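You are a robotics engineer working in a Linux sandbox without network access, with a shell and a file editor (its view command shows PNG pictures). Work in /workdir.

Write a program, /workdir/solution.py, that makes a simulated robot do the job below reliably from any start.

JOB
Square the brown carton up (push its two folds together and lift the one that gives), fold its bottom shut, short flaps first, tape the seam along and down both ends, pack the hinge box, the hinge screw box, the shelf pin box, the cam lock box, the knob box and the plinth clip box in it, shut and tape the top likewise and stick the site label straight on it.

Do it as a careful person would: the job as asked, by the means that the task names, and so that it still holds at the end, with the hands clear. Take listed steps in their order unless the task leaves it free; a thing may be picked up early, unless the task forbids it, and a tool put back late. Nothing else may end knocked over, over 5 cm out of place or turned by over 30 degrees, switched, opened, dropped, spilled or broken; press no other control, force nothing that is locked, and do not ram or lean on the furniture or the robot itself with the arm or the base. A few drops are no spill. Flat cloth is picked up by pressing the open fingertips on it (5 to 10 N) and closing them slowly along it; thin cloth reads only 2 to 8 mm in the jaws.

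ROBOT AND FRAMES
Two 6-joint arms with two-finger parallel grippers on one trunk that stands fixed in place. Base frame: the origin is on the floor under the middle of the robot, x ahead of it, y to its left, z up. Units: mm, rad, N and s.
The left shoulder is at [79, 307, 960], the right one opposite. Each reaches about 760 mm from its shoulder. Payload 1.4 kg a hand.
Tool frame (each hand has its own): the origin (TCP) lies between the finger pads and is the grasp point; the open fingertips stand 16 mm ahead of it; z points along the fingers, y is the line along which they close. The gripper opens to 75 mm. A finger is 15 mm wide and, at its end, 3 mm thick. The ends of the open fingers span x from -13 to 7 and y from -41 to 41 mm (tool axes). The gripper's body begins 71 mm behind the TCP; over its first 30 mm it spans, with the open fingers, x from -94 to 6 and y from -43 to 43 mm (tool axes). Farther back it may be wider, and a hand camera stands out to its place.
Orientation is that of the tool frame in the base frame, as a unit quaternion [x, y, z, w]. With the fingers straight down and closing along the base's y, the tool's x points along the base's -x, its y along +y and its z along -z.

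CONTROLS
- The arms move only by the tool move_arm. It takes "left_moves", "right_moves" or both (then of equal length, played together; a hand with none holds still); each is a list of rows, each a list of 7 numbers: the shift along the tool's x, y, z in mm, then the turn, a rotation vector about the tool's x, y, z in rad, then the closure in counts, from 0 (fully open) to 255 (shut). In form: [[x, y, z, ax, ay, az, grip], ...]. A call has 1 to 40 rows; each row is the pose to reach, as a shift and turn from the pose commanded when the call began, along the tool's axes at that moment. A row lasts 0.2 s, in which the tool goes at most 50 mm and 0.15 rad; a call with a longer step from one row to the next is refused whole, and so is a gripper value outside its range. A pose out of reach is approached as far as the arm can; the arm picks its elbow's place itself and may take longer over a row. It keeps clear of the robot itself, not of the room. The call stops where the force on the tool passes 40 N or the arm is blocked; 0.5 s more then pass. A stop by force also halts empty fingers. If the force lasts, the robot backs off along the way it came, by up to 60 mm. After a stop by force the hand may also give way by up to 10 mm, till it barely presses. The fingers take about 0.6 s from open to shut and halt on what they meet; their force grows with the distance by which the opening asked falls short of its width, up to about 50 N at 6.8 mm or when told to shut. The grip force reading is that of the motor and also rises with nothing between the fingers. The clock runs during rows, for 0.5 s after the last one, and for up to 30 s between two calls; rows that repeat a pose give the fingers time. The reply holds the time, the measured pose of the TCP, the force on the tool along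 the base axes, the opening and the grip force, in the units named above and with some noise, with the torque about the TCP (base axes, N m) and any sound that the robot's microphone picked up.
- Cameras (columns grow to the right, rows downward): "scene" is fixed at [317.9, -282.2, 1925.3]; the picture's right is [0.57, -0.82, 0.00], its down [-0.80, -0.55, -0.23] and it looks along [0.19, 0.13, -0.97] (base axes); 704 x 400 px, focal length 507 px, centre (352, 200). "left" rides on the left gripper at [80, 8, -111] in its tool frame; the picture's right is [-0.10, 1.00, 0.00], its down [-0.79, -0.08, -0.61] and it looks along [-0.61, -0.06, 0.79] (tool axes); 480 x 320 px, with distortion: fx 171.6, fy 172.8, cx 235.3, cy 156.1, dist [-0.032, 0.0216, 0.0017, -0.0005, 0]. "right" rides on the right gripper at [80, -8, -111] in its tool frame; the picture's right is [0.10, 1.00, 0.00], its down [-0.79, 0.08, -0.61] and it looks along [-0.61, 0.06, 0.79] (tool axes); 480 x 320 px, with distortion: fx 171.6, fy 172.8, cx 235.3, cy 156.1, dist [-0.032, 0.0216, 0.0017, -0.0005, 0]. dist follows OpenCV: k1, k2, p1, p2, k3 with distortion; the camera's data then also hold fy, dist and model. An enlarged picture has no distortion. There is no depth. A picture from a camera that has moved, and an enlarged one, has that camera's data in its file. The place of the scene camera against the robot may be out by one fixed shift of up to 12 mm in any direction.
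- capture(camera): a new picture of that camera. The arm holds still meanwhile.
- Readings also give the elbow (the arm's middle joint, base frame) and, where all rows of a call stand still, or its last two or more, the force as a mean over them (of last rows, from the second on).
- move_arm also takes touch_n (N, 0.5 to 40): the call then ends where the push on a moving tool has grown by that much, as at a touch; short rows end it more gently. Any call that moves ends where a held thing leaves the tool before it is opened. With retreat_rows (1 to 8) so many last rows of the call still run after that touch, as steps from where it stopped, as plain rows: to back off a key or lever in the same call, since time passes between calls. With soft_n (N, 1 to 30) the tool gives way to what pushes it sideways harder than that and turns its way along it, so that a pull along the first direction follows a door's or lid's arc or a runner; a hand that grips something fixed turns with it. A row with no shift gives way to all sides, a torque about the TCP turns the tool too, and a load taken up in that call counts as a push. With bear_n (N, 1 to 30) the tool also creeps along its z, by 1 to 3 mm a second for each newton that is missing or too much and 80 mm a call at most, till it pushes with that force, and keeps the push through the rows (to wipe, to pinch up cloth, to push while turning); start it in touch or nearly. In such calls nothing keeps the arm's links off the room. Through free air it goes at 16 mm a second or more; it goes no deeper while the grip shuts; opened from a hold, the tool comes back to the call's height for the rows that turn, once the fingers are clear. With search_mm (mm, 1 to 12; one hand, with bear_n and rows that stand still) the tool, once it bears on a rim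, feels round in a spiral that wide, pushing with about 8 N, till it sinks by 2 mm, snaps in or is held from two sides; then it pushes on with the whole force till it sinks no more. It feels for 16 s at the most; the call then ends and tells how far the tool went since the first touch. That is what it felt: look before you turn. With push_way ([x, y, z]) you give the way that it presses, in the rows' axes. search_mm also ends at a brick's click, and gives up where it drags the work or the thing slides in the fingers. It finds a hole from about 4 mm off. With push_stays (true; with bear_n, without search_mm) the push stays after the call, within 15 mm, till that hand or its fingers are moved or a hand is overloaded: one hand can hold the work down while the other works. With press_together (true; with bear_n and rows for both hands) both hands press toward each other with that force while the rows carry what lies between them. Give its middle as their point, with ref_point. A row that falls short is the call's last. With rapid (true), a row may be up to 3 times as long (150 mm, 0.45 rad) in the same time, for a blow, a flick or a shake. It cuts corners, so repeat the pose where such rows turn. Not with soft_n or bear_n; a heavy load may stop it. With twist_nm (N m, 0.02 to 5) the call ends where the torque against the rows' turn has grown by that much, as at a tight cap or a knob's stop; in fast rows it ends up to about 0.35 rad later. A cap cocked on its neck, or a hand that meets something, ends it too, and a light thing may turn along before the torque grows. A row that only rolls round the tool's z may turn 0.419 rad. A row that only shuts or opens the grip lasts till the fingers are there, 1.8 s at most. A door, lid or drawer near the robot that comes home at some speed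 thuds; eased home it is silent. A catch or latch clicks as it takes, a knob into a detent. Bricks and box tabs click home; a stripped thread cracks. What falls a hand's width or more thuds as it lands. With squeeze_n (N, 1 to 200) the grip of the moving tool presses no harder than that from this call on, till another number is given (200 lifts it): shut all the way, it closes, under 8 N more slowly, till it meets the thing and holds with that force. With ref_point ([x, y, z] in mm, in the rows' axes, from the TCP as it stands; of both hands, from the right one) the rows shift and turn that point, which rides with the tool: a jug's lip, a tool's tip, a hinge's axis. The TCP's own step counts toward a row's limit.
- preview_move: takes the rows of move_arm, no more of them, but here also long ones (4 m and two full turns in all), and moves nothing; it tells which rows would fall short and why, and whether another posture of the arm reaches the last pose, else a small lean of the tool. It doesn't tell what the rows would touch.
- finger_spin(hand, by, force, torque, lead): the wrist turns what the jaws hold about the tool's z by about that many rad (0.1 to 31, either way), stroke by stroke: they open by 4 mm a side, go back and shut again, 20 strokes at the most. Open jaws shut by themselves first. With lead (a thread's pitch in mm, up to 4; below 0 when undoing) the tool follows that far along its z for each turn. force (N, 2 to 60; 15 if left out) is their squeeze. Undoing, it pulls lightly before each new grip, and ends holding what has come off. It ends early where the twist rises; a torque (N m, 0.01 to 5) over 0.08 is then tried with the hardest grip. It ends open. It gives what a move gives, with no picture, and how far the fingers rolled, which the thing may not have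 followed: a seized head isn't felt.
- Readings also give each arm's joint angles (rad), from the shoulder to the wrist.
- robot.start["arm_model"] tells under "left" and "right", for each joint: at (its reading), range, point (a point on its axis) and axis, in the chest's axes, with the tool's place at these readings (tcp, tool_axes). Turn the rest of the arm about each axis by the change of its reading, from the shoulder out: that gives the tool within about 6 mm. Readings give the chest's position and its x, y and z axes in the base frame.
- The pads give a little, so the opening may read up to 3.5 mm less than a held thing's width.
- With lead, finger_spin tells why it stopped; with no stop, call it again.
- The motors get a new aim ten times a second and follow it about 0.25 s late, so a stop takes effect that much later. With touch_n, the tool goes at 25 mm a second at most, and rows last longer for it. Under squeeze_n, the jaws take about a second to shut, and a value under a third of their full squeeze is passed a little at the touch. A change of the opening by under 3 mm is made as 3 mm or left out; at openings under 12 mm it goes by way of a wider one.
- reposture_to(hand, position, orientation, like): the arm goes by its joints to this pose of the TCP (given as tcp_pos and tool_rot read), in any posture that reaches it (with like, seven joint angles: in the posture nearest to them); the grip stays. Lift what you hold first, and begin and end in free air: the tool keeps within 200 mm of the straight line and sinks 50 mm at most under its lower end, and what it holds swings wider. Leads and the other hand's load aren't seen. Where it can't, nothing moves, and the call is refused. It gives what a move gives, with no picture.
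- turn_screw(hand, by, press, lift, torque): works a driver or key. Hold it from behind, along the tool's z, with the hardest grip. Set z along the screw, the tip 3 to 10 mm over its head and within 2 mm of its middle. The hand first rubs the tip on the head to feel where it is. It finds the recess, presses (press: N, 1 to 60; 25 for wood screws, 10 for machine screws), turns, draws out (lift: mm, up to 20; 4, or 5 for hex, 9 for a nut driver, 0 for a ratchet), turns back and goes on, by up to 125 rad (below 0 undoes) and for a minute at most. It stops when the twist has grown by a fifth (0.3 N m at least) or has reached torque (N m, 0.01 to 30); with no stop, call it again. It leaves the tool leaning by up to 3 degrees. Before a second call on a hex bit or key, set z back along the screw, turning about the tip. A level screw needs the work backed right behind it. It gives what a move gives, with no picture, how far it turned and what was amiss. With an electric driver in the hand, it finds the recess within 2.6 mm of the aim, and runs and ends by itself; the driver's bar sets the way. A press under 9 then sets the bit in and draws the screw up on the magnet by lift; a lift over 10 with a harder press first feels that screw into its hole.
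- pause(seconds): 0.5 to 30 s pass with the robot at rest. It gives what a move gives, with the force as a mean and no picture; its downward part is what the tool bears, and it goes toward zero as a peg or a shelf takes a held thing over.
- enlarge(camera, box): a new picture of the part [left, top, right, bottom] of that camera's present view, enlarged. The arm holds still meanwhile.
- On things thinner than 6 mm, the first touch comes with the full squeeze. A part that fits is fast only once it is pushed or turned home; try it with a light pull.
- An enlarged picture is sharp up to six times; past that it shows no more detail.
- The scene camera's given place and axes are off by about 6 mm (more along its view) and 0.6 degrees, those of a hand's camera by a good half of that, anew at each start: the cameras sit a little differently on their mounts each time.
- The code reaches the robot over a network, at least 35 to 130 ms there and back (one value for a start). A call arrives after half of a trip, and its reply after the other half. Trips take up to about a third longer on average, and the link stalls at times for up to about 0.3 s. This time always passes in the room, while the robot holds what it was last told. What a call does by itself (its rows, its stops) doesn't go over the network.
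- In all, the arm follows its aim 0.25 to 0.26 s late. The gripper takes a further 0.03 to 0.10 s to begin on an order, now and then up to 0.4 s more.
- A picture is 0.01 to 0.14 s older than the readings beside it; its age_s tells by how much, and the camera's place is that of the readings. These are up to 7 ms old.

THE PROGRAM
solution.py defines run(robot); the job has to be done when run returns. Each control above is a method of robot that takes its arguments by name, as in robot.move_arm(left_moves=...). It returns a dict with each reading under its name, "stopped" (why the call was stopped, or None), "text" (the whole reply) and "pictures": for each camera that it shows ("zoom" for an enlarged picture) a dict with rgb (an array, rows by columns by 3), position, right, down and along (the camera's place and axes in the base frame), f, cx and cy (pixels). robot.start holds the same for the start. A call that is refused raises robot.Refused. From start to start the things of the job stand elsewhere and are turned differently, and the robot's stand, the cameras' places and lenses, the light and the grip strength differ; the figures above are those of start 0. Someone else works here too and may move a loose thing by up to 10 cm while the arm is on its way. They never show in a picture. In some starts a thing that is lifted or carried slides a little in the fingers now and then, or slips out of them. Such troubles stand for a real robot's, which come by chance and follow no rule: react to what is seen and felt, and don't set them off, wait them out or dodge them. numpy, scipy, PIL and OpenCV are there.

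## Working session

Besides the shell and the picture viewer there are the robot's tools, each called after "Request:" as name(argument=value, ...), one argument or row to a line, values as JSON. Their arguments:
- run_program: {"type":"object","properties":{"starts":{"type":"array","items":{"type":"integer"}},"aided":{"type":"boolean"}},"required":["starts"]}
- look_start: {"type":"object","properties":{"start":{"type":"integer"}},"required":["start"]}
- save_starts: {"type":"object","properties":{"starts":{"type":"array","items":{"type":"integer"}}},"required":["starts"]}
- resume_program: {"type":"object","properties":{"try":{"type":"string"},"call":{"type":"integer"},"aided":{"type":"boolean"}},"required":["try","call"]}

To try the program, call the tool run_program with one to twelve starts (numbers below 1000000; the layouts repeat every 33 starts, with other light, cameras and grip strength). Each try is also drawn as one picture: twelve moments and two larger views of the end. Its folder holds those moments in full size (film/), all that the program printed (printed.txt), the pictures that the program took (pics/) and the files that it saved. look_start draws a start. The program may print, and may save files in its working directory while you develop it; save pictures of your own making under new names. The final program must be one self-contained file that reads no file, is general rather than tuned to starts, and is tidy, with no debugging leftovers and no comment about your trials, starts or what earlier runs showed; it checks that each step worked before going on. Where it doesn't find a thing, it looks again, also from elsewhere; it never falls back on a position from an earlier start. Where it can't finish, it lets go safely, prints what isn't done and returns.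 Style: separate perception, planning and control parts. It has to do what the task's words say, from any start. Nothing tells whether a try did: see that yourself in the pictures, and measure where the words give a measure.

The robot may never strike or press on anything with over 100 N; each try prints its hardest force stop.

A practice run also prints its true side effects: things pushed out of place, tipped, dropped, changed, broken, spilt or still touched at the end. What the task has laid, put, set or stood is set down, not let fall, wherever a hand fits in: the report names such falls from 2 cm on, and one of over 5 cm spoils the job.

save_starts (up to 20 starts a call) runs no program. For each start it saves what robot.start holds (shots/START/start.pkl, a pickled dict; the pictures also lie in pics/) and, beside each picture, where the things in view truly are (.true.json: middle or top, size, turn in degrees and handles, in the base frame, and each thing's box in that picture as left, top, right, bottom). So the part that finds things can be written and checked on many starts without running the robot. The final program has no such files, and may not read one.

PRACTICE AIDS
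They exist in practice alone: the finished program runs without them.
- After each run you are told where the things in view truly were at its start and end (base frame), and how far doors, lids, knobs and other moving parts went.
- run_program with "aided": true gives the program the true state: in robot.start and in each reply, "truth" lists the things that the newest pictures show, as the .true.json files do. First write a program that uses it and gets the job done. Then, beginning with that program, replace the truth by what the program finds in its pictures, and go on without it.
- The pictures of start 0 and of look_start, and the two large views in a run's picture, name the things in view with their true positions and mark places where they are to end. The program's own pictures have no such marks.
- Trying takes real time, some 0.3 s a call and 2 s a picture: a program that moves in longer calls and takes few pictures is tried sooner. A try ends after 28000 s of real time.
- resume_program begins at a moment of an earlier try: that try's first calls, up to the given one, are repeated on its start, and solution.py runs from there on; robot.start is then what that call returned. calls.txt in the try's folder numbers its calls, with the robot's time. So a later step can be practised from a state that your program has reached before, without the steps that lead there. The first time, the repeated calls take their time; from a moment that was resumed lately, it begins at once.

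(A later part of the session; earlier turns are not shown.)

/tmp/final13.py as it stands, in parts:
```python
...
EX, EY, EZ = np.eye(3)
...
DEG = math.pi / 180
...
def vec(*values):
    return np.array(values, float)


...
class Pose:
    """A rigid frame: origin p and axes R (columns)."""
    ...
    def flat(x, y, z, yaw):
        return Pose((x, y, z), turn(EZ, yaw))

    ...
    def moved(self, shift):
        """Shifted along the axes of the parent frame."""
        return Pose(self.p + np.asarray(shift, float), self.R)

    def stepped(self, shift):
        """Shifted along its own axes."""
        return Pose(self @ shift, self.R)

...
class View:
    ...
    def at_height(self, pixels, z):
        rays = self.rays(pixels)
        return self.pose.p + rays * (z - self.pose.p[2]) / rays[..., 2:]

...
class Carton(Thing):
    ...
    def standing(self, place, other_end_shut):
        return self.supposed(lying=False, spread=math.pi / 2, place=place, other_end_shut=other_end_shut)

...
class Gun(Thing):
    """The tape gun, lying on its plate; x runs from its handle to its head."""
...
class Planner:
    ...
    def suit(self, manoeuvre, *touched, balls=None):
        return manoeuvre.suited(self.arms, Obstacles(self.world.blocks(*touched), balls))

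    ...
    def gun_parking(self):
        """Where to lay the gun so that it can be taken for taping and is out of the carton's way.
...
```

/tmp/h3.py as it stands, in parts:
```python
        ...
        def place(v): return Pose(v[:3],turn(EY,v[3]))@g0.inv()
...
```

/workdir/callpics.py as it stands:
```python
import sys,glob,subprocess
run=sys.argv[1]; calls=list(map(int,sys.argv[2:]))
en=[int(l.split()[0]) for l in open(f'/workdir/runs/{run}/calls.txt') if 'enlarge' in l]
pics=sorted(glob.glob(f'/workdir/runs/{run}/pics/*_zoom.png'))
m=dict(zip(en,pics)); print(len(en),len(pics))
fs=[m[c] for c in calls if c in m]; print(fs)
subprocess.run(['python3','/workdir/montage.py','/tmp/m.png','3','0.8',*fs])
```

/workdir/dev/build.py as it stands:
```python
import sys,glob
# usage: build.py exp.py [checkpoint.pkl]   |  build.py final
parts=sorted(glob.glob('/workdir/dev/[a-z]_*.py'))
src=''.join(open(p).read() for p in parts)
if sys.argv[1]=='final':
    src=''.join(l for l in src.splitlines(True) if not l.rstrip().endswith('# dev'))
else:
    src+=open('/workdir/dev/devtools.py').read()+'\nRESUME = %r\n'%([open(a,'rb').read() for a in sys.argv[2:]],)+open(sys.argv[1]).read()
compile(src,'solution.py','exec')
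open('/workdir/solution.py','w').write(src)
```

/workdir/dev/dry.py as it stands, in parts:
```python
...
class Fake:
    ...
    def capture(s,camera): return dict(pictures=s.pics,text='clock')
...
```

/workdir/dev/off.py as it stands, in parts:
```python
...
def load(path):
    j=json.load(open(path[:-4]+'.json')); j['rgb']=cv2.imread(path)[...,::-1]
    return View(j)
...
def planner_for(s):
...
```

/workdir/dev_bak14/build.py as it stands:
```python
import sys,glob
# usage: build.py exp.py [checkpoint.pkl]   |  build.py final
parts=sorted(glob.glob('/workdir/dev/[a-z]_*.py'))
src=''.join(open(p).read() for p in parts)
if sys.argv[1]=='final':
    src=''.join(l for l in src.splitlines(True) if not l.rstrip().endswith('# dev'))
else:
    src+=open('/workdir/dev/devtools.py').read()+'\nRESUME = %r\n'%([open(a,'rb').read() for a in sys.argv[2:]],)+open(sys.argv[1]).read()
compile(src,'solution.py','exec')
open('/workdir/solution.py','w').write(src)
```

View /tmp/m1.png

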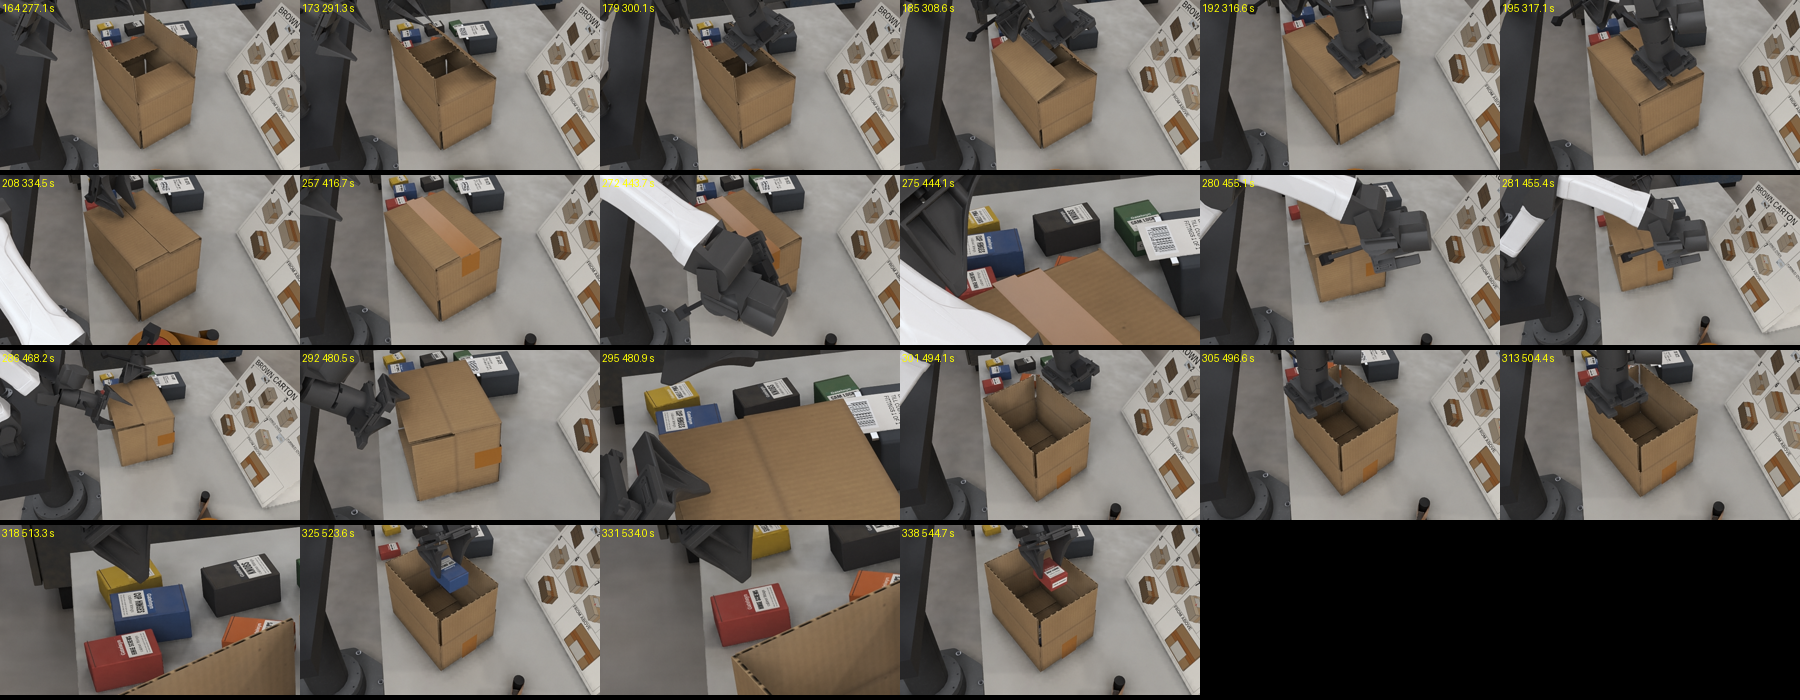

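View /tmp/m.png

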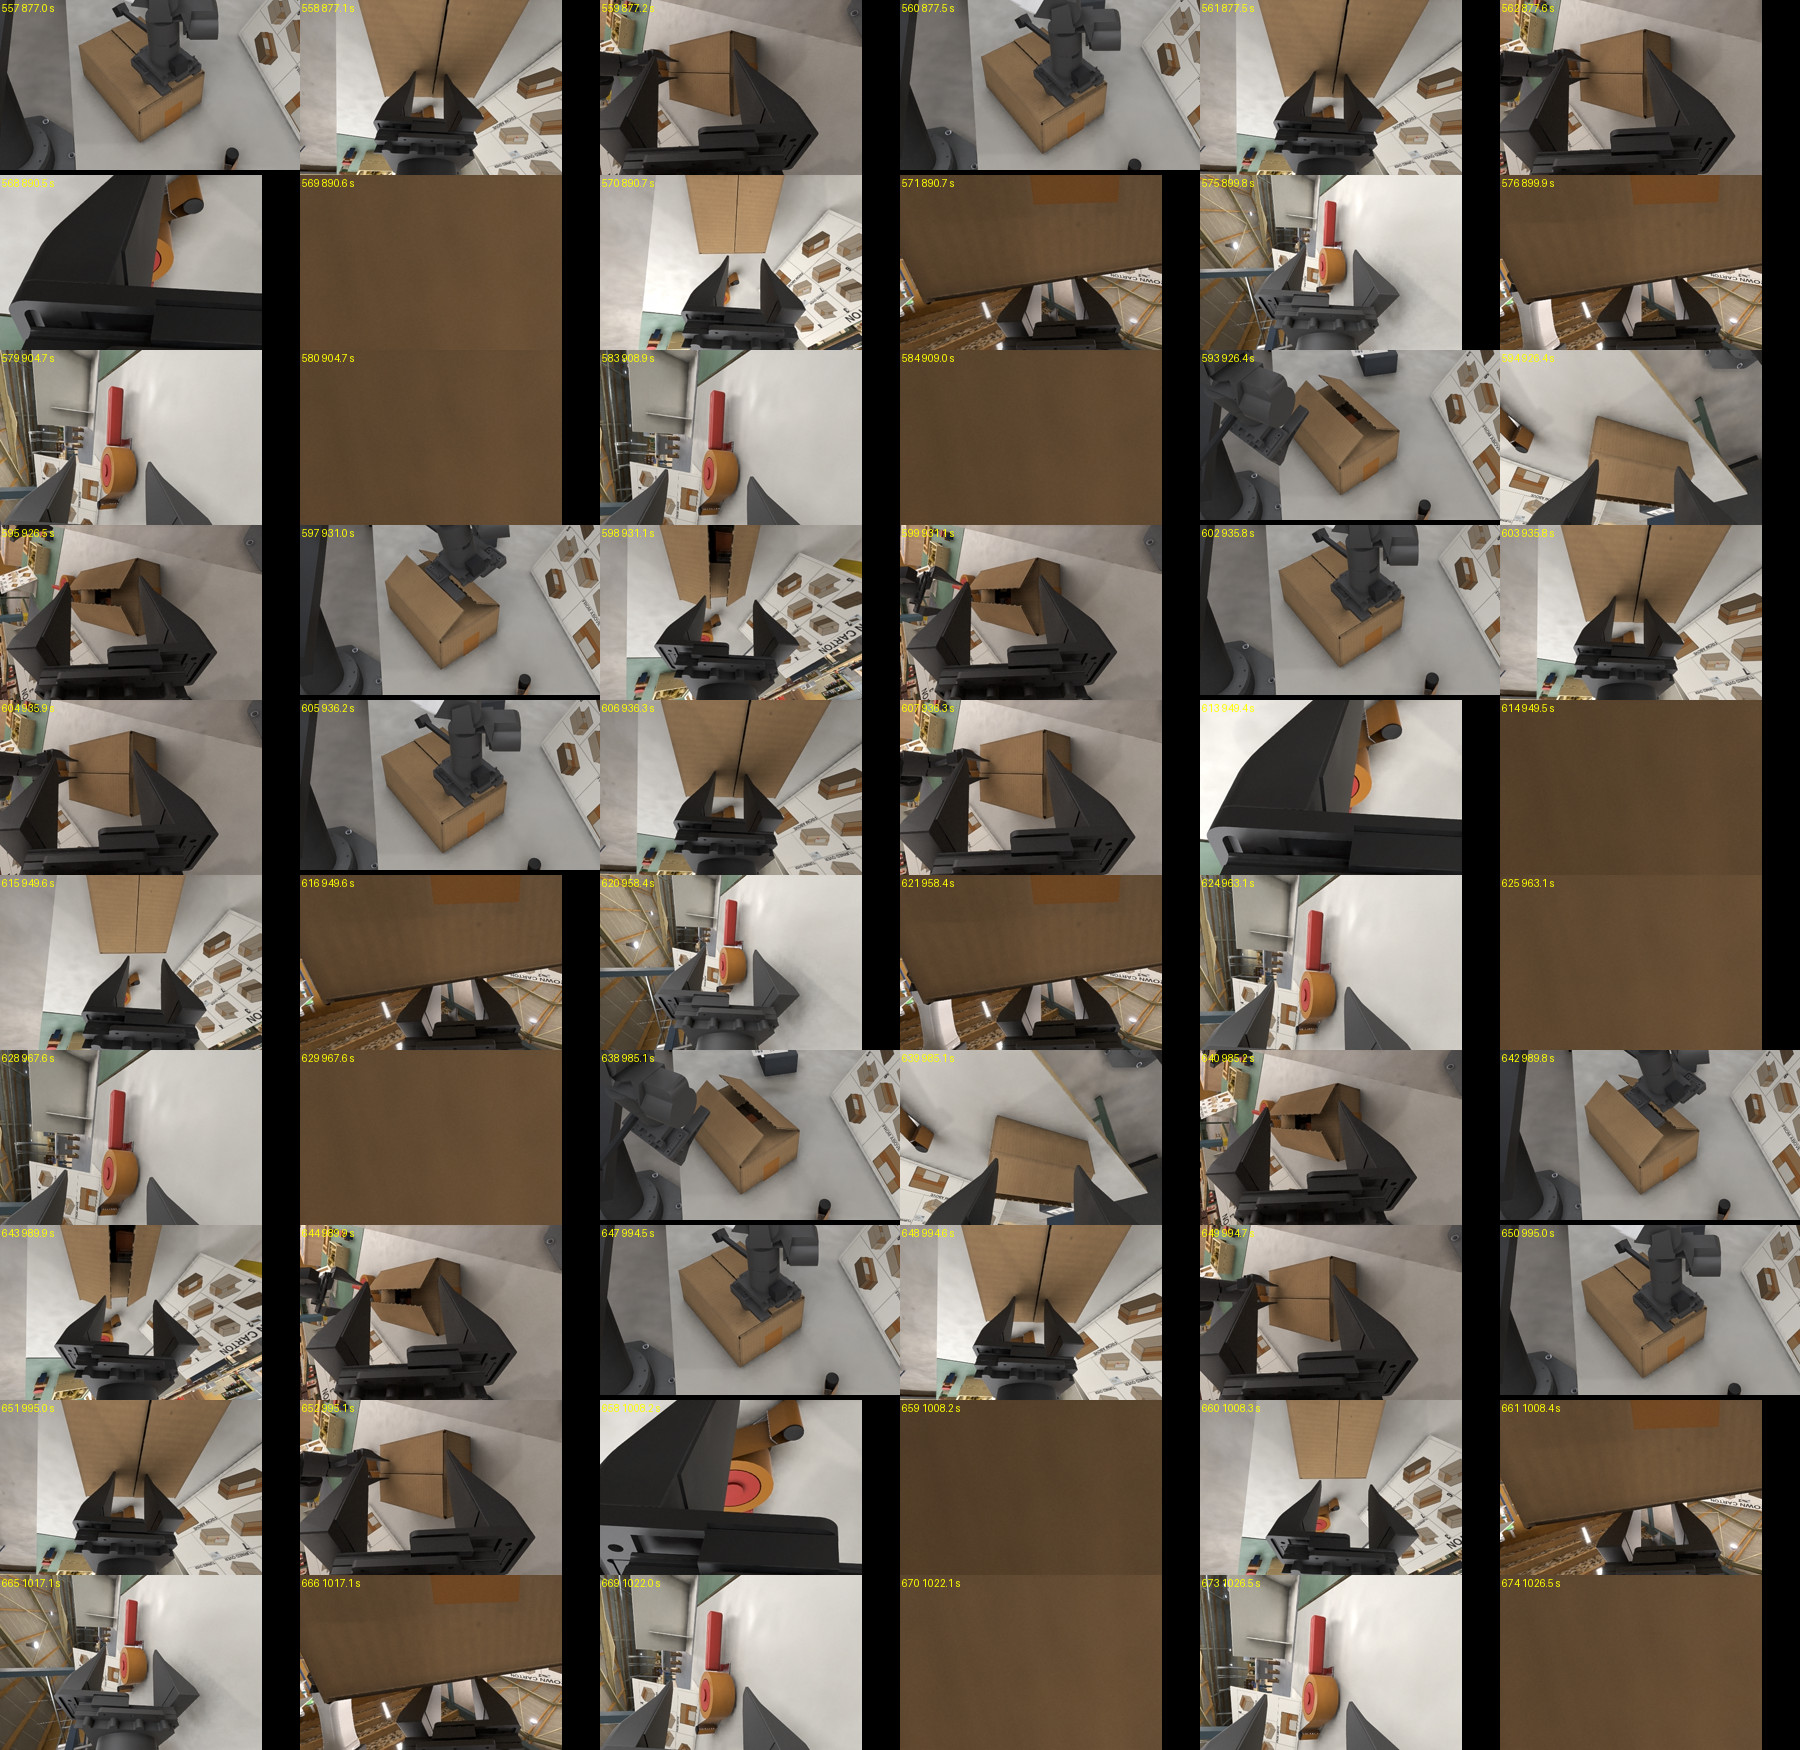

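```bash
cd /workdir; cat > solution.py <<'E'
def run(robot):
    for cam in ("scene", "right", "left"):
        r = robot.capture(camera=cam)
        for t in r["truth"] if isinstance(r["truth"], list) else [r["truth"]]:
            s = str(t)
            if "tape" in s or "gun" in s or "card" in s or "poster" in s: print(cam, s[:500])
    print({k: v for k, v in r.items() if "tcp" in k})
E
cat dev/off.py | head -80; sed -n 1,60p dev/synth.py
```

```text
# offline helpers
import glob,json,pickle,os,sys,time
for _p in sorted(glob.glob('/workdir/dev/[a-z]_*.py')): exec(compile(open(_p).read(),_p,'exec'))
np.set_printoptions(precision=1, suppress=True, linewidth=170)
def I(v): return ','.join(str(int(round(x))) for x in v)
def load(path):
    j=json.load(open(path[:-4]+'.json')); j['rgb']=cv2.imread(path)[...,::-1]
    return View(j)
def rect(v,frame,ur,vr,res,grid=10):
    """picture of the frame's xy plane: x to the right, y down"""
    us=np.arange(ur[0],ur[1],res);vs=np.arange(vr[0],vr[1],res)
    U,V=np.meshgrid(us,vs); px=v.project(frame@np.stack([U,V,U*0],-1)).astype('f4')
    im=cv2.remap(v.rgb[...,::-1].copy(),px[...,0],px[...,1],cv2.INTER_CUBIC)
    if grid:
      for u in range(int(math.ceil(ur[0]/grid))*grid,int(ur[1]),grid):
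        for w in range(int(math.ceil(vr[0]/grid))*grid,int(vr[1]),grid):
            c=(int(round((u-ur[0])/res)),int(round((w-vr[0])/res)))
            big=u%(5*grid)==0 and w%(5*grid)==0
            cv2.circle(im,c,2 if big else 1,(0,0,255) if big else (255,80,0),-1)
            if big: cv2.putText(im,f'{u},{w}',(c[0]+2,c[1]-3),0,0.35,(0,200,0),1)
    return im
def stack(ims,cols):
    h=max(i.shape[0] for i in ims); w=max(i.shape[1] for i in ims)
    M=np.zeros((-(-len(ims)//cols)*h,cols*w,3),np.uint8)
    for k,i in enumerate(ims): M[k//cols*h:k//cols*h+i.shape[0],k%cols*w:k%cols*w+i.shape[1]]=i
    return M
def truth(s):
    T={}
    for c in ('left','right','scene'): T.update({t['name']:t for t in json.load(open(f'/workdir/shots/{s}/pics/000_{c}.true.json'))['things']})
    return T
def flat_truth(s):
    T=truth(s)
    if 'brown carton' in T: t=T['brown carton']; return Pose.flat(*t['centre'][:2],740,(t['yaw']+90)*DEG)
    for n,off in (('back wall',170),('left wall',-35)):
        if 'brown carton '+n in T:
            t=T['brown carton '+n]; a=t['axis']; return Pose.flat(*t['centre'][:2],740,math.atan2(-a[1],-a[0])).stepped((0,off,0))
    t=T['brown carton inside']; return Pose.flat(*t['top'][:2],740,(t['yaw']+90)*DEG).stepped((45,0,0))
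exec(compile(open('/workdir/dev/devtools.py').read(),'devtools','exec'))
if 'Job' not in globals():
    class Job: pass
def views(s,run='051'): return loads(open(f'/workdir/runs/{run}_start{s}/views.pkl','rb').read())
def survey_views(run):
    """the survey's views of a run, rebuilt from its pictures with the calibration that it ended with"""
    n,job=loads(open(f'{run}/cp_01.pkl','rb').read()); eyes,rig=job.eyes,job.rig
    files=[f for f in sorted(glob.glob(f'{run}/pics/*_zoom.png'),key=lambda f:int(os.path.basename(f).split('_')[0]))][1:20]
    class R:
        def enlarge(s,**k): return {'pictures':{'zoom':s.pic}}
    rig.robot=R(); out=[]
    for k,f in enumerate(files):
        cam='scene' if k<3 else 'left' if k<11 else 'right'
        pic=json.load(open(f[:-4]+'.json')); pic['rgb']=cv2.imread(f)[...,::-1]; rig.robot.pic=pic
        for s,h in rig.hands.items():
            h.read=View(pic).told@eyes.seats[s].inv() if s==cam else h.arm.chain(vec(*eyes.ASIDE[s])*DEG)[1]
        out.append(eyes.view(cam))
    return job,out
def planner_for(s):
    d=pickle.load(open('/workdir/dev/worlds.pkl','rb'))[s] if isinstance(s,int) else s
    w=World(); w.edge=d['edge']; w.height=740.0; w.surveyed=True
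    for t in (w.carton,w.gun,w.label,w.card,*w.boxes):
        if t.name in d['things']: x,y,a=d['things'][t.name]; t.place=Pose.flat(x,y,740,a)
    w.leftmost=max(t.corners()[:,1].max() for t in w.things())
    class R: start=pickle.load(open('/workdir/shots/3/start.pkl','rb'))
    rig=Rig(R); return Planner({k:h.arm for k,h in rig.hands.items()},w)
# synth.py FIRST LAST : dry runs on the known layouts (0..32) and on made-up ones (100 on)
import sys,time,io,contextlib
args=sys.argv[1:]; sys.argv=sys.argv[:1]+['3']
exec(open('/workdir/dev/dry.py').read().split('def survey(s):')[0])
import cv2,math
DEG=math.pi/180; KNOWN=pickle.load(open('/workdir/dev/worlds.pkl','rb'))
def rect_(p,lo,hi): return (Pose.flat(p[0],p[1],0,p[2])@np.array([(lo[0],lo[1],0),(hi[0],lo[1],0),(hi[0],hi[1],0),(lo[0],hi[1],0)],float))[:,:2].astype('f4')
SIZE={'carton':((-135,-210),(135,210)),'tape gun':((-158,-70),(150,57)),'site label':((-57,-61),(86,61)),'instruction card':((-5,-215),(170,215))}
SIZE.update({k[0]:((-k[2][0]/2,-k[2][1]/2),(k[2][0]/2,k[2][1]/2)) for k in G['Box'].KINDS})
def made_up(seed):
    r=np.random.default_rng(seed); E=r.choice([200,250,300,350]); dy=r.choice([-50,0,50,100])
    T={'carton':(195,-305),'tape gun':(219,-611),'site label':(315,25),'instruction card':(465,-376)}
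    T.update({k[0]:p for k,p in zip(G['Box'].KINDS,[(82,120),(82,41),(82,-38),(192,120),(192,41),(192,-38)])})
    T={k:(E+x,dy+y,0) for k,(x,y) in T.items()}
    def move(k,R,A,gap):
        for _ in range(30):
            a=r.uniform(0,7); d=R*math.sqrt(r.uniform()); p=(T[k][0]+d*math.cos(a),T[k][1]+d*math.sin(a),T[k][2]+r.uniform(-A,A)*DEG)
            lo,hi=np.array(SIZE[k]); big=rect_(p,lo-gap,hi+gap)
            if rect_(p,lo,hi)[:,0].min()>E-(0 if 'box' in k else 35) and ('card' in k or math.hypot(p[0]-79,abs(p[1])-307)<690) and all(cv2.intersectConvexConvex(big,rect_(q,*SIZE[j]))[0]<1 for j,q in T.items() if j!=k): T[k]=p; return
    for k in r.permutation(list(T)): move(k,*((170,180) if 'box' in k else (170,12) if 'card' in k else (80,33)),14)
    if r.uniform()<.7: move(r.choice([k for k in T if 'box' in k or 'gun' in k]),110,0,5)
    return dict(edge=E,things=T)
def layout(n): return KNOWN[n] if n<100 else made_up(n)
def survey(s):
    w=s.world; w.edge=L['edge']
    for t in (w.carton,w.gun,w.label,w.card,*w.boxes): x,y,a=L['things'][t.name]; t.place=Pose.flat(x,y,740,a)
    w.leftmost=max(t.corners()[:,1].max() for t in w.things())
    for h in (s.rig.right,s.rig.left): s.step_aside(h)
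    w.surveyed=True
G['Lookout'].survey=survey; G['Lookout'].boxes_moved=G['Lookout'].long_flap_stands=G['Lookout'].see_short_flaps=lambda s:False; G['Lookout'].find=lambda *a,**k: None
G['checkpoint']=lambda *a:None
if __name__=='__main__':
  for n in (range(int(args[0]),int(args[1])) if args[0]!='-v' else map(int,args[1:])):
    if n<100 and n not in KNOWN: continue
    L=layout(n); lines=[]; t=time.time()
    G['log']=lambda *a: lines.append(' '.join(f'{x:.2f}' if isinstance(x,float) else str(x) for x in a)) if str(a[0]).strip().startswith(('??','plan','TROUBLE','GAVE')) else None
    with contextlib.redirect_stdout(io.StringIO()): G['run'](Fake())
    if args[0]=='-v': print(n,L['edge'],{k[:9]:f'{v[0]:.0f},{v[1]:.0f}/{v[2]/DEG:.0f}' for k,v in L['things'].items()}); print(' ; '.join(dict.fromkeys(re.sub(r'TROUBLE \d+','T',l).replace('plan ','') for l in lines))); continue
    low=sorted({(float(e),k) for l in lines for k,e in re.findall(r'(\w+)\([^)]*\) (-?[\d.]+)',l) if float(e)<.25})
    bad=[l for l in lines if l.startswith('GAVE')]; tr=list(dict.fromkeys(l.split(' ',2)[2] for l in lines if l.startswith('TROUBLE')))
    print(n,'FAIL@%d'%G['JOB'].at_step if bad else 'ok',f'{time.time()-t:.0f}s','N'*sum('Nudge' in l for l in lines)+'S'*sum('Slide' in l for l in lines),*[f'{k}{e}' for e,k in low[:3]],*tr,*[b for b in bad if 'Traceback' in b],flush=True)
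```

Request:
resume_program(
  try="145_start186",
  call=258,
  aided=true,
)

```text
start 186: the program ran to its end; ended at 417 s after 3 calls; force stops 0; side effects: none; picture: runs/146_start186/film.png
truly, at the start (base frame, mm): brown carton middle [495.0, -220.0, 742.0], turned -90.0 degrees; hinge box middle [382.0, 120.0, 758.0], turned -88.0 degrees; brown carton inside top [450.0, -220.0, 828.0], turned -90.0 degrees; hinge screw box middle [349.0, 50.0, 756.0], turned 98.0 degrees; shelf pin box middle [365.0, 194.0, 754.0], turned 104.0 degrees; cam lock box middle [580.0, 141.0, 757.0], turned 11.0 degrees; knob box middle [484.0, 156.0, 759.0], turned 102.0 degrees; plinth clip box middle [487.0, 46.0, 757.0], turned 69.0 degrees; site label middle [615.0, 25.0, 815.0], turned -90.0 degrees; brown carton left bottom flap middle [405.0, -185.0, 749.0], turned to 0.0 degrees (shut 90.0, open 0.0); brown carton front bottom flap middle [401.0, -220.0, 742.0], turned to 0.0 degrees (shut 90.0, open 0.0); brown carton left wall middle [495.0, -185.0, 749.0], turned to 2.0 degrees (shut 90.0, open 0.0); brown carton back bottom flap middle [401.0, -390.0, 752.0], turned to 0.0 degrees (shut 90.0, open 0.0); brown carton right bottom flap middle [405.0, -425.0, 745.0], turned to -0.0 degrees (shut 90.0, open 0.0); brown carton back wall middle [495.0, -390.0, 752.0], turned to 178.0 degrees (shut 90.0, open 0.0); brown carton left top flap middle [585.0, -185.0, 749.0], turned to 0.0 degrees (shut 90.0, open 0.0)
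truly, at the end (base frame, mm): brown carton middle [369.0, -313.0, 876.0], turned -66.0 degrees; hinge box middle [382.0, 120.0, 758.0], turned -88.0 degrees; brown carton inside top [449.0, -279.0, 921.0], turned -66.0 degrees; hinge screw box middle [349.0, 50.0, 756.0], turned 98.0 degrees; shelf pin box middle [365.0, 194.0, 754.0], turned 104.0 degrees; cam lock box middle [580.0, 141.0, 757.0], turned 11.0 degrees; knob box middle [484.0, 156.0, 759.0], turned 102.0 degrees; plinth clip box middle [487.0, 46.0, 757.0], turned 69.0 degrees; site label middle [615.0, 25.0, 815.0], turned -90.0 degrees; brown carton left bottom flap middle [417.0, -209.0, 923.0], turned to 90.0 degrees (shut 90.0, open 0.0); brown carton left wall middle [401.0, -169.0, 876.0], turned to 88.2 degrees (shut 90.0, open 0.0); brown carton front bottom flap middle [409.0, -296.0, 927.0], turned to 90.2 degrees (shut 90.0, open 0.0); brown carton back bottom flap middle [491.0, -266.0, 927.0], turned to 90.3 degrees (shut 90.0, open 0.0); brown carton right bottom flap middle [482.0, -353.0, 923.0], turned to 90.0 degrees (shut 90.0, open 0.0); brown carton back wall middle [530.0, -249.0, 876.0], turned to 91.8 degrees (shut 90.0, open 0.0); brown carton left top flap middle [401.0, -170.0, 787.0], turned to 0.4 degrees (shut 90.0, open 0.0)
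truly, parts that move: brown carton left bottom flap turns from 90 (shut) to 0 (open) degrees: 0 at the start, 0 to 165.4 on the way, 90 at the end; brown carton front bottom flap turns from 90 (shut) to 0 (open) degrees: 0 at the start, -2.5 to 90.3 on the way, 90.2 at the end; brown carton left wall turns from 90 (shut) to 0 (open) degrees: 2 at the start, 2 to 135 on the way, 88.2 at the end; brown carton back bottom flap turns from 90 (shut) to 0 (open) degrees: 0 at the start, -1.9 to 90.3 on the way, 90.3 at the end; brown carton right bottom flap turns from 90 (shut) to 0 (open) degrees: -0 at the start, -0 to 167.2 on the way, 90 at the end; brown carton back wall turns from 90 (shut) to 0 (open) degrees: 178 at the start, 45 to 178 on the way, 91.8 at the end; brown carton left top flap turns from 90 (shut) to 0 (open) degrees: 0 at the start, 0 to 0.4 on the way, 0.4 at the end; brown carton front top flap turns from 90 (shut) to 0 (open) degrees: 0 at the start, 0 to 1 on the way, 1 at the end
{}
```

```bash
cd /workdir/dev; python3 build.py final; grep -n "class Gun" e_things.py; sed -n "$(grep -n 'class Gun' e_things.py | cut -d: -f1),+75p" e_things.py; grep -n "^def ease" -A32 c_space.py; grep -n "^def choose" -A22 *.py | cut -d- -f3-; python3 ../callpics.py 145_start186 575 579 583
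```

```text
329:class Gun(Thing):
class Gun(Thing):
    """The tape gun, lying on its plate; x runs from its handle to its head."""

    MIDDLE_HEIGHT, HANDLE_Y = 30.0, -20.0
    ROLL, ROLL_RADIUS, ROLLER = vec(31.5, 5, 30), 53.0, vec(136, -55.5, 30)
    WEIGHT, BALANCE = 4.6, vec(10, 0, 30)
    width = 22.0
    colours = ("scarlet", "amber")
    spacing, grid, vaguest, height_doubt = 6.0, 4.0, 2.5, 4.0
    strays, turns = 330, np.arange(-180, 180, 9) * DEG

    def __init__(self):
        roll = np.vstack([ring(self.ROLL_RADIUS, 24) + self.ROLL + EZ * z for z in (-24, 24.5)])
        super().__init__("tape gun", [roll, cuboid((-156, -31, 18), (-31, -9, 45))])

    @classmethod
    def load(cls, place):
        """The gun as the load of a hand in whose tool frame it has this place."""
        balls = [balls_at(ring(26, 6) + cls.ROLL, 33), balls_at([cls.ROLLER + EZ * z for z in (-16, 0, 16)], 14),
                 [(100, -35, 22, 20)], balls_at([(x, cls.HANDLE_Y, 30) for x in range(-50, -150, -30)], 18)]
        return Load(placed(place, np.vstack(balls)), cls.WEIGHT, place @ cls.BALANCE)

    @classmethod
    def in_hand(cls, view, place):
        """The gun's place in the tool frame, going by its red hub in a view that is given in that frame.

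        From the place given it may have turned about the pads and slid along itself.
        """
        hub, red = ring(35.5, 24) + cls.ROLL + EZ * 26, view.rgb[..., 0] + np.float32(1)

        def slid(values):
            return Pose(np.zeros(3), turn(EY, values[2])) @ place.stepped((*values[:2], 0))

        fit = fit_shape([(view, view.likeness("scarlet") * red / ndimage.maximum_filter(red, 15))],
                        lambda values: [slid(values) @ hub], np.zeros(3), (10, 4, 0.2), (25, 16, 10, 6, 3), 3.0)
        log('   held', fit.values[:2], fit.values[2] / DEG, fit.agreement, 'roller', place.inv() @ slid(fit.values) @ cls.ROLLER - cls.ROLLER)  # dev
        return slid(fit.values) if fit.agreement > 0.5 else place

    def blocks(self):
        return [Block(self.place, (-158, -32, 0), (-20, 0, 46)), Block(self.place, (-20, -45, 0), (82, 57, 58)),
                Block(self.place, (80, -70, 0), (150, -20, 58))]


class Label(Thing):
    """The site label on its feeder; x runs along it, away from its free end."""

    HEIGHT = 75.0
    FEEDER = (-34, -61, 0), (86, 61, 75)
    PINCH, FREE_LENGTH = vec(-39, 0, 75), 94.0
    width, enough = 0.5, 0.5

    def __init__(self):
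        super().__init__("site label", [cuboid((-57, -38, self.HEIGHT), (57, 38, self.HEIGHT + 0.3))])

    def evidence(self, view):
        """White paper, with its print filled in."""
        red, blue, light = view.tone
        paper = ramp(light, -0.45, 0.15) * ramp(np.hypot(red, blue), 0.25, 0.15)
        size = 2 * round(3.0 / view.mm_per_pixel(view.at_height(view.size / 2, 800))) + 1
        return cv2.morphologyEx(paper.astype(np.float32), cv2.MORPH_CLOSE, np.ones((min(size, 21),) * 2, np.uint8))

    def blocks(self):
        return [Block(self.place, (-57, -38, 70), (0, 38, 76))]

    @staticmethod
    def droop(pitch):
        """The slope (degrees) at which it hangs from fingers of this pitch."""
        return pitch + 14 * math.cos(pitch * DEG)

    def load(self, place):
        """The label as the load of a hand in whose tool frame it has this place."""
        centres = [self.PINCH + (x, y, -x / 2) for x in (20, 60) for y in (-20, 20)]
        return Load(placed(place, balls_at(centres, 28)), 0.01)


class HangingLabel(Label):
150:def ease(arm, steps, obstacles, load=Load()):
151-    """How comfortable these steps are: 1 with good room at the joints and round the arm, 0 with none."""
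152-    score = 1.0
153-    for step in steps:
154-        score = min(score, arm.room(step.pose) / (12 * DEG))
155-        if score < 0:
156-            return score - 1
157-    for step in steps:
158-        balls = arm_balls(arm, arm.joints(step.pose), np.vstack([hand_balls(step.opening), load.balls]))
159-        room, aim = (obstacles.gaps(balls) / wanted_gaps(balls)).min(), arm.aim(step, load)
160-        score = min(score, room, arm.room(aim) / (6 * DEG), np.interp(gap_as_told(arm, aim), (-20, 2, 12), (0, 0.1, 1)))
161-        if score < -1:
162-            return -1.0
163-    return score
164-
165-
166-def choose(options, ease_of, cost):
167-    """The option that is easiest, less its cost; and its ease."""
168-    best, best_value, best_ease = None, -math.inf, -math.inf
169-    for option in sorted(options, key=cost):
170-        if 1 - cost(option) <= best_value:
171-            break
172-        found = ease_of(option)
173-        if found - cost(option) > best_value:
174-            best, best_value, best_ease = option, found - cost(option), found
175-    return best, best_ease
c_space.py:166:def choose(options, ease_of, cost):
    """The option that is easiest, less its cost; and its ease."""
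    best, best_value, best_ease = None, -math.inf, -math.inf
    for option in sorted(options, key=cost):
        if 1 - cost(option) <= best_value:
            break
        found = ease_of(option)
        if found - cost(option) > best_value:
            best, best_value, best_ease = option, found - cost(option), found
    return best, best_ease
270 270
['/workdir/runs/145_start186/pics/627_zoom.png', '/workdir/runs/145_start186/pics/631_zoom.png', '/workdir/runs/145_start186/pics/635_zoom.png']
```

View /tmp/m.png

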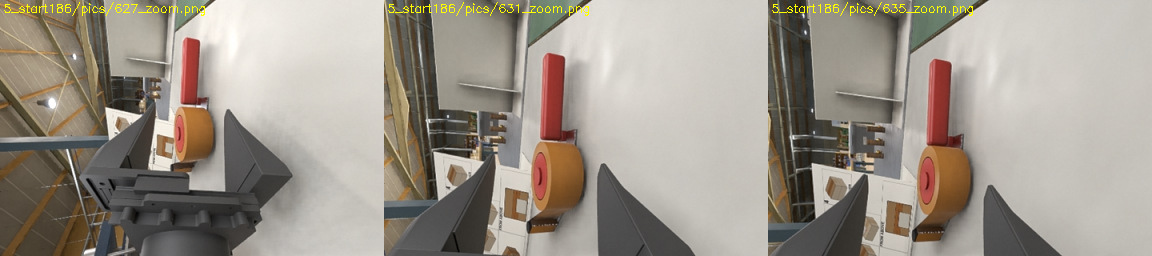

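```bash
cd /workdir/dev; cat > /tmp/g.py <<'E'
exec(open('/workdir/dev/off.py').read())
v=load('/workdir/runs/145_start186/pics/635_zoom.png')
hub=v.at_height(vec(200,227),796); end=v.at_height(vec(208,77),785)
print(hub,end)
d=hub-end; m=Gun.ROLL-vec(-156,-20,30)
yaw=math.atan2(d[1],d[0])-math.atan2(m[1],m[0]); print(np.linalg.norm(d[:2]),np.linalg.norm(m[:2]),yaw/DEG)
p=Pose.flat(*hub[:2],740,yaw).stepped((-31.5,-5,0)); print(p.p)
pl=planner_for(186%33); w=pl.world
print('edge',w.edge,'home',w.gun.place.p,w.gun.place.yaw/DEG,'card',w.card.place.p,w.card.place.yaw/DEG)
w.gun.place=p
w.carton=w.carton.standing(Pose.flat(462,-298,740,25*DEG),True)
def dm(m): return {k:(round(x,2) if isinstance(x,float) else x) for k,x in vars(m).items() if k not in('frame','goal')}
for K in (GunHold,GunCarry,GunTurn): print(K.__name__,dm(pl.suit(K(p),w.gun)))
print(pl.gun_parking())
E
OMP_NUM_THREADS=1 python3 /tmp/g.py
```

```text
[ 552.3 -661.3  796. ] [ 616.7 -823.1  785. ]
174.1830404602268 189.15932438026945 104.13589416785827
[ 564.8 -690.7  740. ]
edge 300.94633197599967 home [ 519.9 -614.3  740. ] 1.367516910644373 card [ 766. -376.  740.] 0.0
GunHold {'ease': -5.77, 'pitch': 105}
GunCarry {'ease': -5.77, 'pitch': 75, 'twist': 0}
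GunTurn {'ease': -5.77, 'pitch': 85, 'along': -85, 'twist': 0}
None
```

```bash
cd /workdir/dev; ls -t exp | head -8; for f in $(ls -t exp | head -4); do echo "--- $f"; cat exp/$f; done; echo; cat build.py; grep -n "def begin" -A28 devtools.py; grep -n "def dev_step" -A14 devtools.py
```

```text
slide.py
s11.py
g165.py
t18.py
i2.py
rf.py
body.py
snap.py
--- slide.py
LAST = 16
_seize = Skill.seize
def seize(self, thing, grasp):
    if not isinstance(thing, Box) or grasp.side != 'right': return _seize(self, thing, grasp)
    old = BoxGrasp.at
    BoxGrasp.at = lambda s, up, opening: old(s, max(up, 16), opening)
    try: return _seize(self, thing, grasp)
    finally: BoxGrasp.at = old
Skill.seize = seize
--- s11.py
LAST = 11
--- g165.py
def run(robot):
    job = begin(robot); rig = job.rig; rig.note(robot.start); w = job.world
    for h in rig.hands.values(): h.lose_aim(h.read); h.opening = h.gap
    job.eyes.find(w.carton)
    w.gun.fell(Pose.flat(615, -610, w.height, 10 * DEG))
    job.run()
--- t18.py
LAST = 18

import sys,glob
# usage: build.py exp.py [checkpoint.pkl]   |  build.py final
parts=sorted(glob.glob('/workdir/dev/[a-z]_*.py'))
src=''.join(open(p).read() for p in parts)
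if sys.argv[1]=='final':
    src=''.join(l for l in src.splitlines(True) if not l.rstrip().endswith('# dev'))
else:
    src+=open('/workdir/dev/devtools.py').read()+'\nRESUME = %r\n'%([open(a,'rb').read() for a in sys.argv[2:]],)+open(sys.argv[1]).read()
compile(src,'solution.py','exec')
open('/workdir/solution.py','w').write(src)
46:def begin(robot):
47-    spy = Spy(robot)
48-    if not RESUME: job = Job(spy)
49-    else:
50-        spy.n, job = min((loads(b, spy) for b in RESUME), key=lambda c: sum(math.dist(h.read.p, robot.start[s + '_tcp_pos']) for s, h in c[1].rig.hands.items())); job.equip(); job.planner.rated = {}; vars(job.world.carton).setdefault('sealed', False); [vars(h).setdefault('thing', None) for h in job.rig.hands.values()]; job.world.boxes.sort(key=lambda b: [k[0] for k in Box.KINDS].index(b.name))
51-    _G['JOB'] = job
52-    return job
53-
54-def st(tag, sides=SIDES):
55-    rig = JOB.rig
56-    log(f'[{rig.robot.n}] {tag}', *[f'| {s[0]} tip {I(h.at @ TIP)} lag {I(h.at.p - h.aim.p)} push {I(h.push())} g{h.gap:.1f}' for s, h in rig.hands.items() if s in sides])
57-
58-def zoom(centre, radius, camera='scene'):
59-    v = JOB.eyes.whole(camera); c = np.array(centre, float)
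60-    return JOB.eyes.view(camera, [c + v.pose.R[:, 1] * radius, c - v.pose.R[:, 1] * radius])
61-
62-def carton_truth():
63-    r = JOB.rig.robot; T = r.truth; out = []
64-    for n in sorted(r.fresh):
65-        t = T[n]
66-        if n == 'brown carton': out.append(f"carton {I(t['centre'])} yaw {t['yaw']} tilt {t['tilt']}")
67-        elif 'carton' in n and 'now' in t and (abs(t['now']) > 1.5): out.append(''.join(w[0] for w in n.split()[2:]) + f" {t['now']:.0f}")
68-    if out: log('    truth:', ', '.join(out))
69-
70-def why(P, m, *touched, balls=None):
71-    arm = P.arms[m.side]; w = P.world; worst = (9, '')
72-    groups = {'table': w.blocks()[:1], 'stand': list(STAND), **{t.name[:6]: t.blocks() for t in w.things() if t.name not in [x.name for x in touched]}}
73-    for k, s in enumerate(m.outline()):
74-        r = arm.room(s.pose); q = arm.joints(s.pose)
111:def dev_step(job, k, step):
112-    if k < (getattr(job, 'at_step', 0) if FIRST is None else FIRST) or k > LAST + 1: return False
113-    if k > getattr(job, 'at_step', 0): job.at_step = k; checkpoint(job, f'{k:02d}'); _LOG[-1] += ' -> ' + step.__name__
114-    return k <= LAST
```

```bash
cd /workdir/dev; sed -n 232,314p h_planner.py; sed -n 583,671p p_skills.py; sed -n 567,578p g_moves.py
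```

```text
    def taking_box(self, box, sides=("right",), kind=BoxGrasp, **given):
        """The best grasp for a box; none is good for one that would brush the label's free end on its way up."""
        def merit(grasp):
            return grasp.ease - (abs(grasp.pitch - 84) / 4 + abs(grasp.twist)) / 100

        options = [self.suit(kind(end, box=box, side=side, **given), box) for side in sides for end in box.ends()]
        best, rising = max(options, key=merit), box.load(box.place.moved(EZ * (Label.HEIGHT - box.height / 2)))
        gap = Obstacles(self.world.label.blocks()).gaps(rising.balls).min()
        return best.varied(ease=min(best.ease, np.interp(gap, (-20, 1, 6), (0.02, 0.15, 1))))

    def fetching(self, box, kind=BoxGrasp):
        """The grasps that bring a box into the right hand as its slot needs it: one, or by way of another place."""
        pitch = 55 if self.slot(box).p[1] < -45 else 84
        direct = self.taking_box(box, pitch=pitch, twist=0)
        if direct.ease > self.GOOD:
            return [direct]
        first = self.taking_box(box, SIDES, kind)

        def laying(goal):
            return self.suit(first.varied(frame=goal, lean=0, twist=0), box)

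        def ease_of(goal):
            found = min(1, self.room_round(box.load(goal).balls, box) / 30, (goal.p[0] - self.world.edge - 45) / 15)
            found = found - 2 if found < 0 else min(found, laying(goal).ease)
            moved = box.supposed(place=goal)
            return found - 1 if found < 0 else min(found, self.taking_box(moved, pitch=pitch, twist=0).ease)

        yaws = vec(0, -25, 25, -55, 55, -85, 85) * DEG
        goals = self.places(range(270, 541, 30), range(-90, 211, 30), yaws) + self.places(*box.place.p[:2, None], yaws)
        goal, found = choose(goals, ease_of, lambda goal: math.dist(goal.p[:2], (380, 0)) / 500 + abs(goal.yaw) / 10)
        return [direct] if direct.ease > min(first.ease, found) else [first, laying(goal).varied(ease=found)]

    def nudging(self, box):
        """The nudge that draws a box to where a hand has room to take it."""
        tightest = min(3, self.room_round(box.load(box.place).balls, box)) - 1

        @functools.cache
        def suited(course, distance):
            start = Pose(box.place.p)
            goal = start.moved(distance * vec(cos(course), sin(course), 0))
            way = [box.place.moved((goal.p - start.p) * share) for share in np.linspace(0, 1, 7)]
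            rooms = [self.room_round(box.load(place).balls, box) for place in way]
            on_table = min(goal.p[0] - self.world.edge - 30, self.world.leftmost - goal.p[1])
            found = min(1, min(rooms) - tightest, on_table / 15)
            if found < 0:
                return Nudge(start, box=box, ease=found - 2)
            nudges = [self.suit(Nudge(start, goal=goal, box=box, side=side), box) for side in SIDES]
            nudge = max(nudges, key=ease_of_all)
            if nudge.ease > 0:
                found = min(found, self.taking_box(box.supposed(place=way[-1]), SIDES, spare=20, twist=0).ease)
            return nudge.varied(ease=min(found, nudge.ease))

        options = itertools.product(range(0, 360, 30), (35, 70, 110, 160))
        return suited(*choose(options, lambda option: min(1, suited(*option).ease / 0.7),
                              lambda option: option[1] / 300)[0])

    def sweeping(self, box):
        """The sweep that topples a box toward where there is most room for it."""
        def rated(side, course):
            sweep = self.suit(Sweep(Pose(box.place.p), side=side, course=course), box)
            ahead = balls_at([sweep.at(along, 20).pose @ TIP for along in (50, 90)], 0.0)
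            x, y = ahead[-1, :2]
            room = min(self.room_round(ahead, box), x - self.world.edge, self.world.leftmost + 40 - y)
            return sweep.varied(ease=min(3 * sweep.ease, room / 100))

        return max(itertools.starmap(rated, itertools.product(SIDES, range(0, 360, 30))), key=ease_of_all)

    def next_box(self):
        """The grasps for the first loose box that is easy to fetch, or else the most promising of the awkward ways."""
        def promise(plan):
            first, found = plan[0], ease_of_all(*plan)
            return min(found, first.trust) * 0.75 ** first.box.failures.count(type(first)) if found > 0 else found

        plans = []
        for box in self.world.loose_boxes():
            plans.append(self.fetching(box))
            if promise(plans[-1]) > Nudge.trust + 0.03 and ease_of_all(*plans[-1]) > self.GOOD:
                return plans[-1]
        for box in self.world.loose_boxes():
            if box.failures or self.taking_box(box, SIDES).ease < Nudge.trust:
                plans += [[self.nudging(box)], self.fetching(box, LeaningGrasp)]
        return max(plans, key=promise)

    def pack(self):
        for _ in range(4 * len(self.world.boxes)):
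            if not self.world.loose_boxes():
                return
            self.job.persist(self.pack_next, self.look_again, 7)
        raise Trouble("a box cannot be got into the carton")

    def look_again(self):
        """The box that was being handled may have fallen into the carton, onto its end or against another."""
        box = self.box
        if box.loose and self.carton.surrounds(box.place.p):
            box.loose = False
        elif box.loose:
            self.find_box()
            for _ in range(2):
                if box.height > box.length:
                    self.job.persist(self.topple, self.find_box)
                    self.find_box()
            box.failures = () if self.has_moved() else (*box.failures, self.tried)
        self.eyes.boxes_moved()

    def has_moved(self):
        return self.box.place.gap(self.tried_at)[0] > 20

    def find_box(self):
        def stir():
            self.eyes.glimpse(self.box)
            self.topple()

        self.job.persist(functools.partial(self.eyes.find, self.box), stir)

    def topple(self):
        sweep = self.planner.sweeping(self.box)
        log('plan', dm(sweep), sweep.side, sweep.course, I(self.box.place.p))  # dev
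        if sweep.ease > 0:
            self.line_up([sweep], self.box.place.p)
            self.rig.move(60, **{sweep.side: sweep.outline()[1:]})
            self.box.place = self.box.place.moved(50 * vec(cos(sweep.course), sin(sweep.course), 0))

    def pack_next(self):
        """Stow the next box, or bring it to a place from which it can be stowed."""
        if not self.world.loose_boxes():
            return
        grasp, *laying = self.planner.next_box()
        self.box, self.tried, self.tried_at = grasp.box, type(grasp), grasp.box.place
        if isinstance(grasp, Nudge):
            self.nudge(grasp)
        elif laying:
            hand, idle = self.rig.hands[grasp.side], self.rig.hands[other(grasp.side)]
            self.eyes.give_way(idle, laying[0].frame.p, np.vstack([each.balls(hand.arm) for each in (grasp, *laying)]))
            self.pick(grasp.box, grasp, grasp.rise)
            self.bring(grasp.box, *laying)
        else:
            self.stow(self.pick(grasp.box, grasp, grasp.rise))

    def nudge(self, plan):
        self.slide(self.box, plan)
        self.eyes.find(self.box)
        if not self.has_moved():
            raise Trouble(f"the {self.box.name} did not slide")
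        self.box.failures = ()

    def stow(self, grasp):
        """Set a held box down in the carton; the hand stops short by as much as the box has slid in the fingers."""
        box, opening = grasp.box, grasp.box.width + 6
        box.failures = ()
        stow, = self.job.persist(lambda: self.approach(self.carton, self.planner.stowing(grasp)))
        self.rig.move(120, right=stow.at(45, SHUT))
        self.rig.move(50, settle=1, right=stow.at(-3, SHUT))
        st('down', ['right']); log('   off', stow.frame.R.T @ (self.right.at.p - stow.at(0, SHUT).pose.p))  # dev
        if not self.right.holds(box) or self.right.at.gap(stow.at(0, SHUT).pose)[0] > self.LONGEST_SLIDE:
            self.note_blocked(stow)
            self.rig.move(120, right=[stow.at(45, SHUT), stow.above(SHUT)])
            raise Trouble(f"the {box.name} did not get down to its place in the carton")
        self.right.set_free()
        box.place = stow.frame @ stow.slot
        self.carton.contents += (Filling(*stow.slot.p + EZ * (box.height - 1), box.length),)
        self.rig.move(120, right=[stow.at(0, SHUT), *[opening] * 3, stow.at(45, opening), stow.above(opening)])
        view = self.eyes.view("right"); cv2.imwrite(f'peek_{self.rig.robot.n:04d}.jpg', overlay(view, [b for b in self.world.boxes if not b.loose])); t = self.rig.robot.truth.get(box.name)  # dev
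        log('   missing', box.missing_from(view), 'slot', I(box.place.p), round(box.place.yaw / DEG), t and (t['centre'], t['yaw'], t.get('tilt')))  # dev

    def note_blocked(self, stow):
        """A slot that is found blocked twice running counts as filled up to where the box stopped."""
        if self.blocked and self.blocked.gap(stow.slot)[0] < 20:
            stopped_short = self.right.at.p[2] - stow.at(0, SHUT).pose.p[2]
            self.carton.contents += (Filling(*stow.slot.p + EZ * stopped_short, self.box.length),)
        self.blocked = stow.slot


class Sweep(Manoeuvre):
    """The fingertips pass over the origin of the frame just above boxes that lie flat, and topple one that doesn't."""

    choices = dict(pitch=(80, 65, 50, 95))

    def at(self, along, up):
        return self.step(facing((along * cos(self.course), along * sin(self.course), up), 0, self.pitch, part=TIP), 24)

    def outline(self):
        return [self.at(*row) for row in ((-65, 110), (-65, 47), (0, 47), (50, 47), (50, 110))]
```

```bash
cd /workdir/dev; cat > /tmp/g2.py <<'E'
exec(open('/workdir/dev/off.py').read())
pl=planner_for(186%33); w=pl.world
w.carton=w.carton.standing(Pose.flat(462,-298,740,25*DEG),True)
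class Tow(Slide):
    choices = dict(pitch=(65, 55, 48), heading=(-35, -55,-15)); lean=0
    def spot(self, sign): return vec(-14,12,56)
t=time.time()
for yaw in (-60,-30,0,30,60,90,120,150,180):
    print('yaw',yaw)
    for x in range(700,379,-40):
        row=''
        for y in range(-480,-841,-40):
            p=Pose.flat(x,y,740,yaw*DEG); w.gun.place=p
            e=[pl.suit(K(p),w.gun).ease for K in (GunHold,GunCarry,GunTurn)]
            s=Pose((p@Gun.ROLL)-EZ*30)
            n=pl.suit(Tow(s,goal=s.moved(vec(-60,30,0))),w.gun).ease if max(e)<=0 else 0
            row+='HCT'[int(np.argmax(np.array(e)>0))] if max(e)>0 else 'n' if n>0 else '.'
        print('  ',x,row)
print(time.time()-t)
E
OMP_NUM_THREADS=1 python3 /tmp/g2.py | pr -t -9 -w 190 -l 10 | head -40
```

```text
yaw -60		     yaw -30		  yaw 0		       yaw 30		    yaw 60		 yaw 90		      yaw 120		   yaw 150		yaw 180
   700 .CCCC.....    	700 CCCCC.....	     700 CCCC......    	  700 CCC.......       700 ..........	    700 ..........    	 700 ..n.......	      700 ..n.......	   700 ..n.......
   660 .CCCCCC...    	660 CCCCCC....	     660 CCCCCC....    	  660 CCCC......       660 CC.n......	    660 ...nn.....    	 660 ...nn.....	      660 ..nnn.....	   660 ..nnn.....
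   620 .nCCCCCC..    	620 CCCCCCCC..	     620 CCCCCCC...    	  620 CCCCC.....       620 CCCnnn....	    620 TTnnnn....    	 620 ..nnnnn...	      620 ..nnnnn...	   620 .nnnnn....
   580 .nCCCCCCC.    	580 CCCCCCCCC.	     580 CCCCCCCC..    	  580 HHCCCC....       580 CCCCnnn...	    580 CTTnnnnn..    	 580 TTnnnnnn..	      580 TTnnnnnn..	   580 TTTnnnn...
   540 .CCCCCCCCC    	540 .CCCCCCCC.	     540 CCCCCCCCC.    	  540 HHHCCCCn..       540 CCCCCnnn..	    540 CCTTTnnnn.    	 540 TTTTnnnnn.	      540 TTTTnnnnn.	   540 TTTTTnnn..
   500 .nCCCCCCCC    	500 .CCCCCCCCC	     500 CCCCCCCCC.    	  500 HHHHCCCCn.       500 HCCCCTTnn.	    500 CCCTTTnnnn    	 500 TTTTTnnnnn	      500 TTTTTnnnnn	   500 TTTTTTnnn.
   460 .nCCCCCCCC    	460 CCCCCCCCCC	     460 CCCCCCCCCC    	  460 HHHHHCCCnn       460 HHCCCCTnnn	    460 CCCTTTTnnn    	 460 CTTTTTnnnn	      460 TTTTTTTnnn	   460 TCTTTTTTnn
   420 nCCCCCCCCC    	420 CCCCCCCCCC	     420 CCCCCCHHCC    	  420 HHHHHCCCCn       420 HHHCCCTTnn	    420 HCCCTTTnnn    	 420 CCCTTTTnnn	      420 TTTTTTTTnn	   420 TCCCTTTTTn
   380 CCCCCCCCCC    	380 CCCCCCCCCC	     380 CCCCHHHHCC    	  380 HHHHHHCCCn       380 HHHHCCCTTn	    380 HHCCTTTTnn    	 380 HCCCTTTTnn	      380 TTTTTTTTnn	   380 nHCCCCTTTn
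15.49538254737854
```

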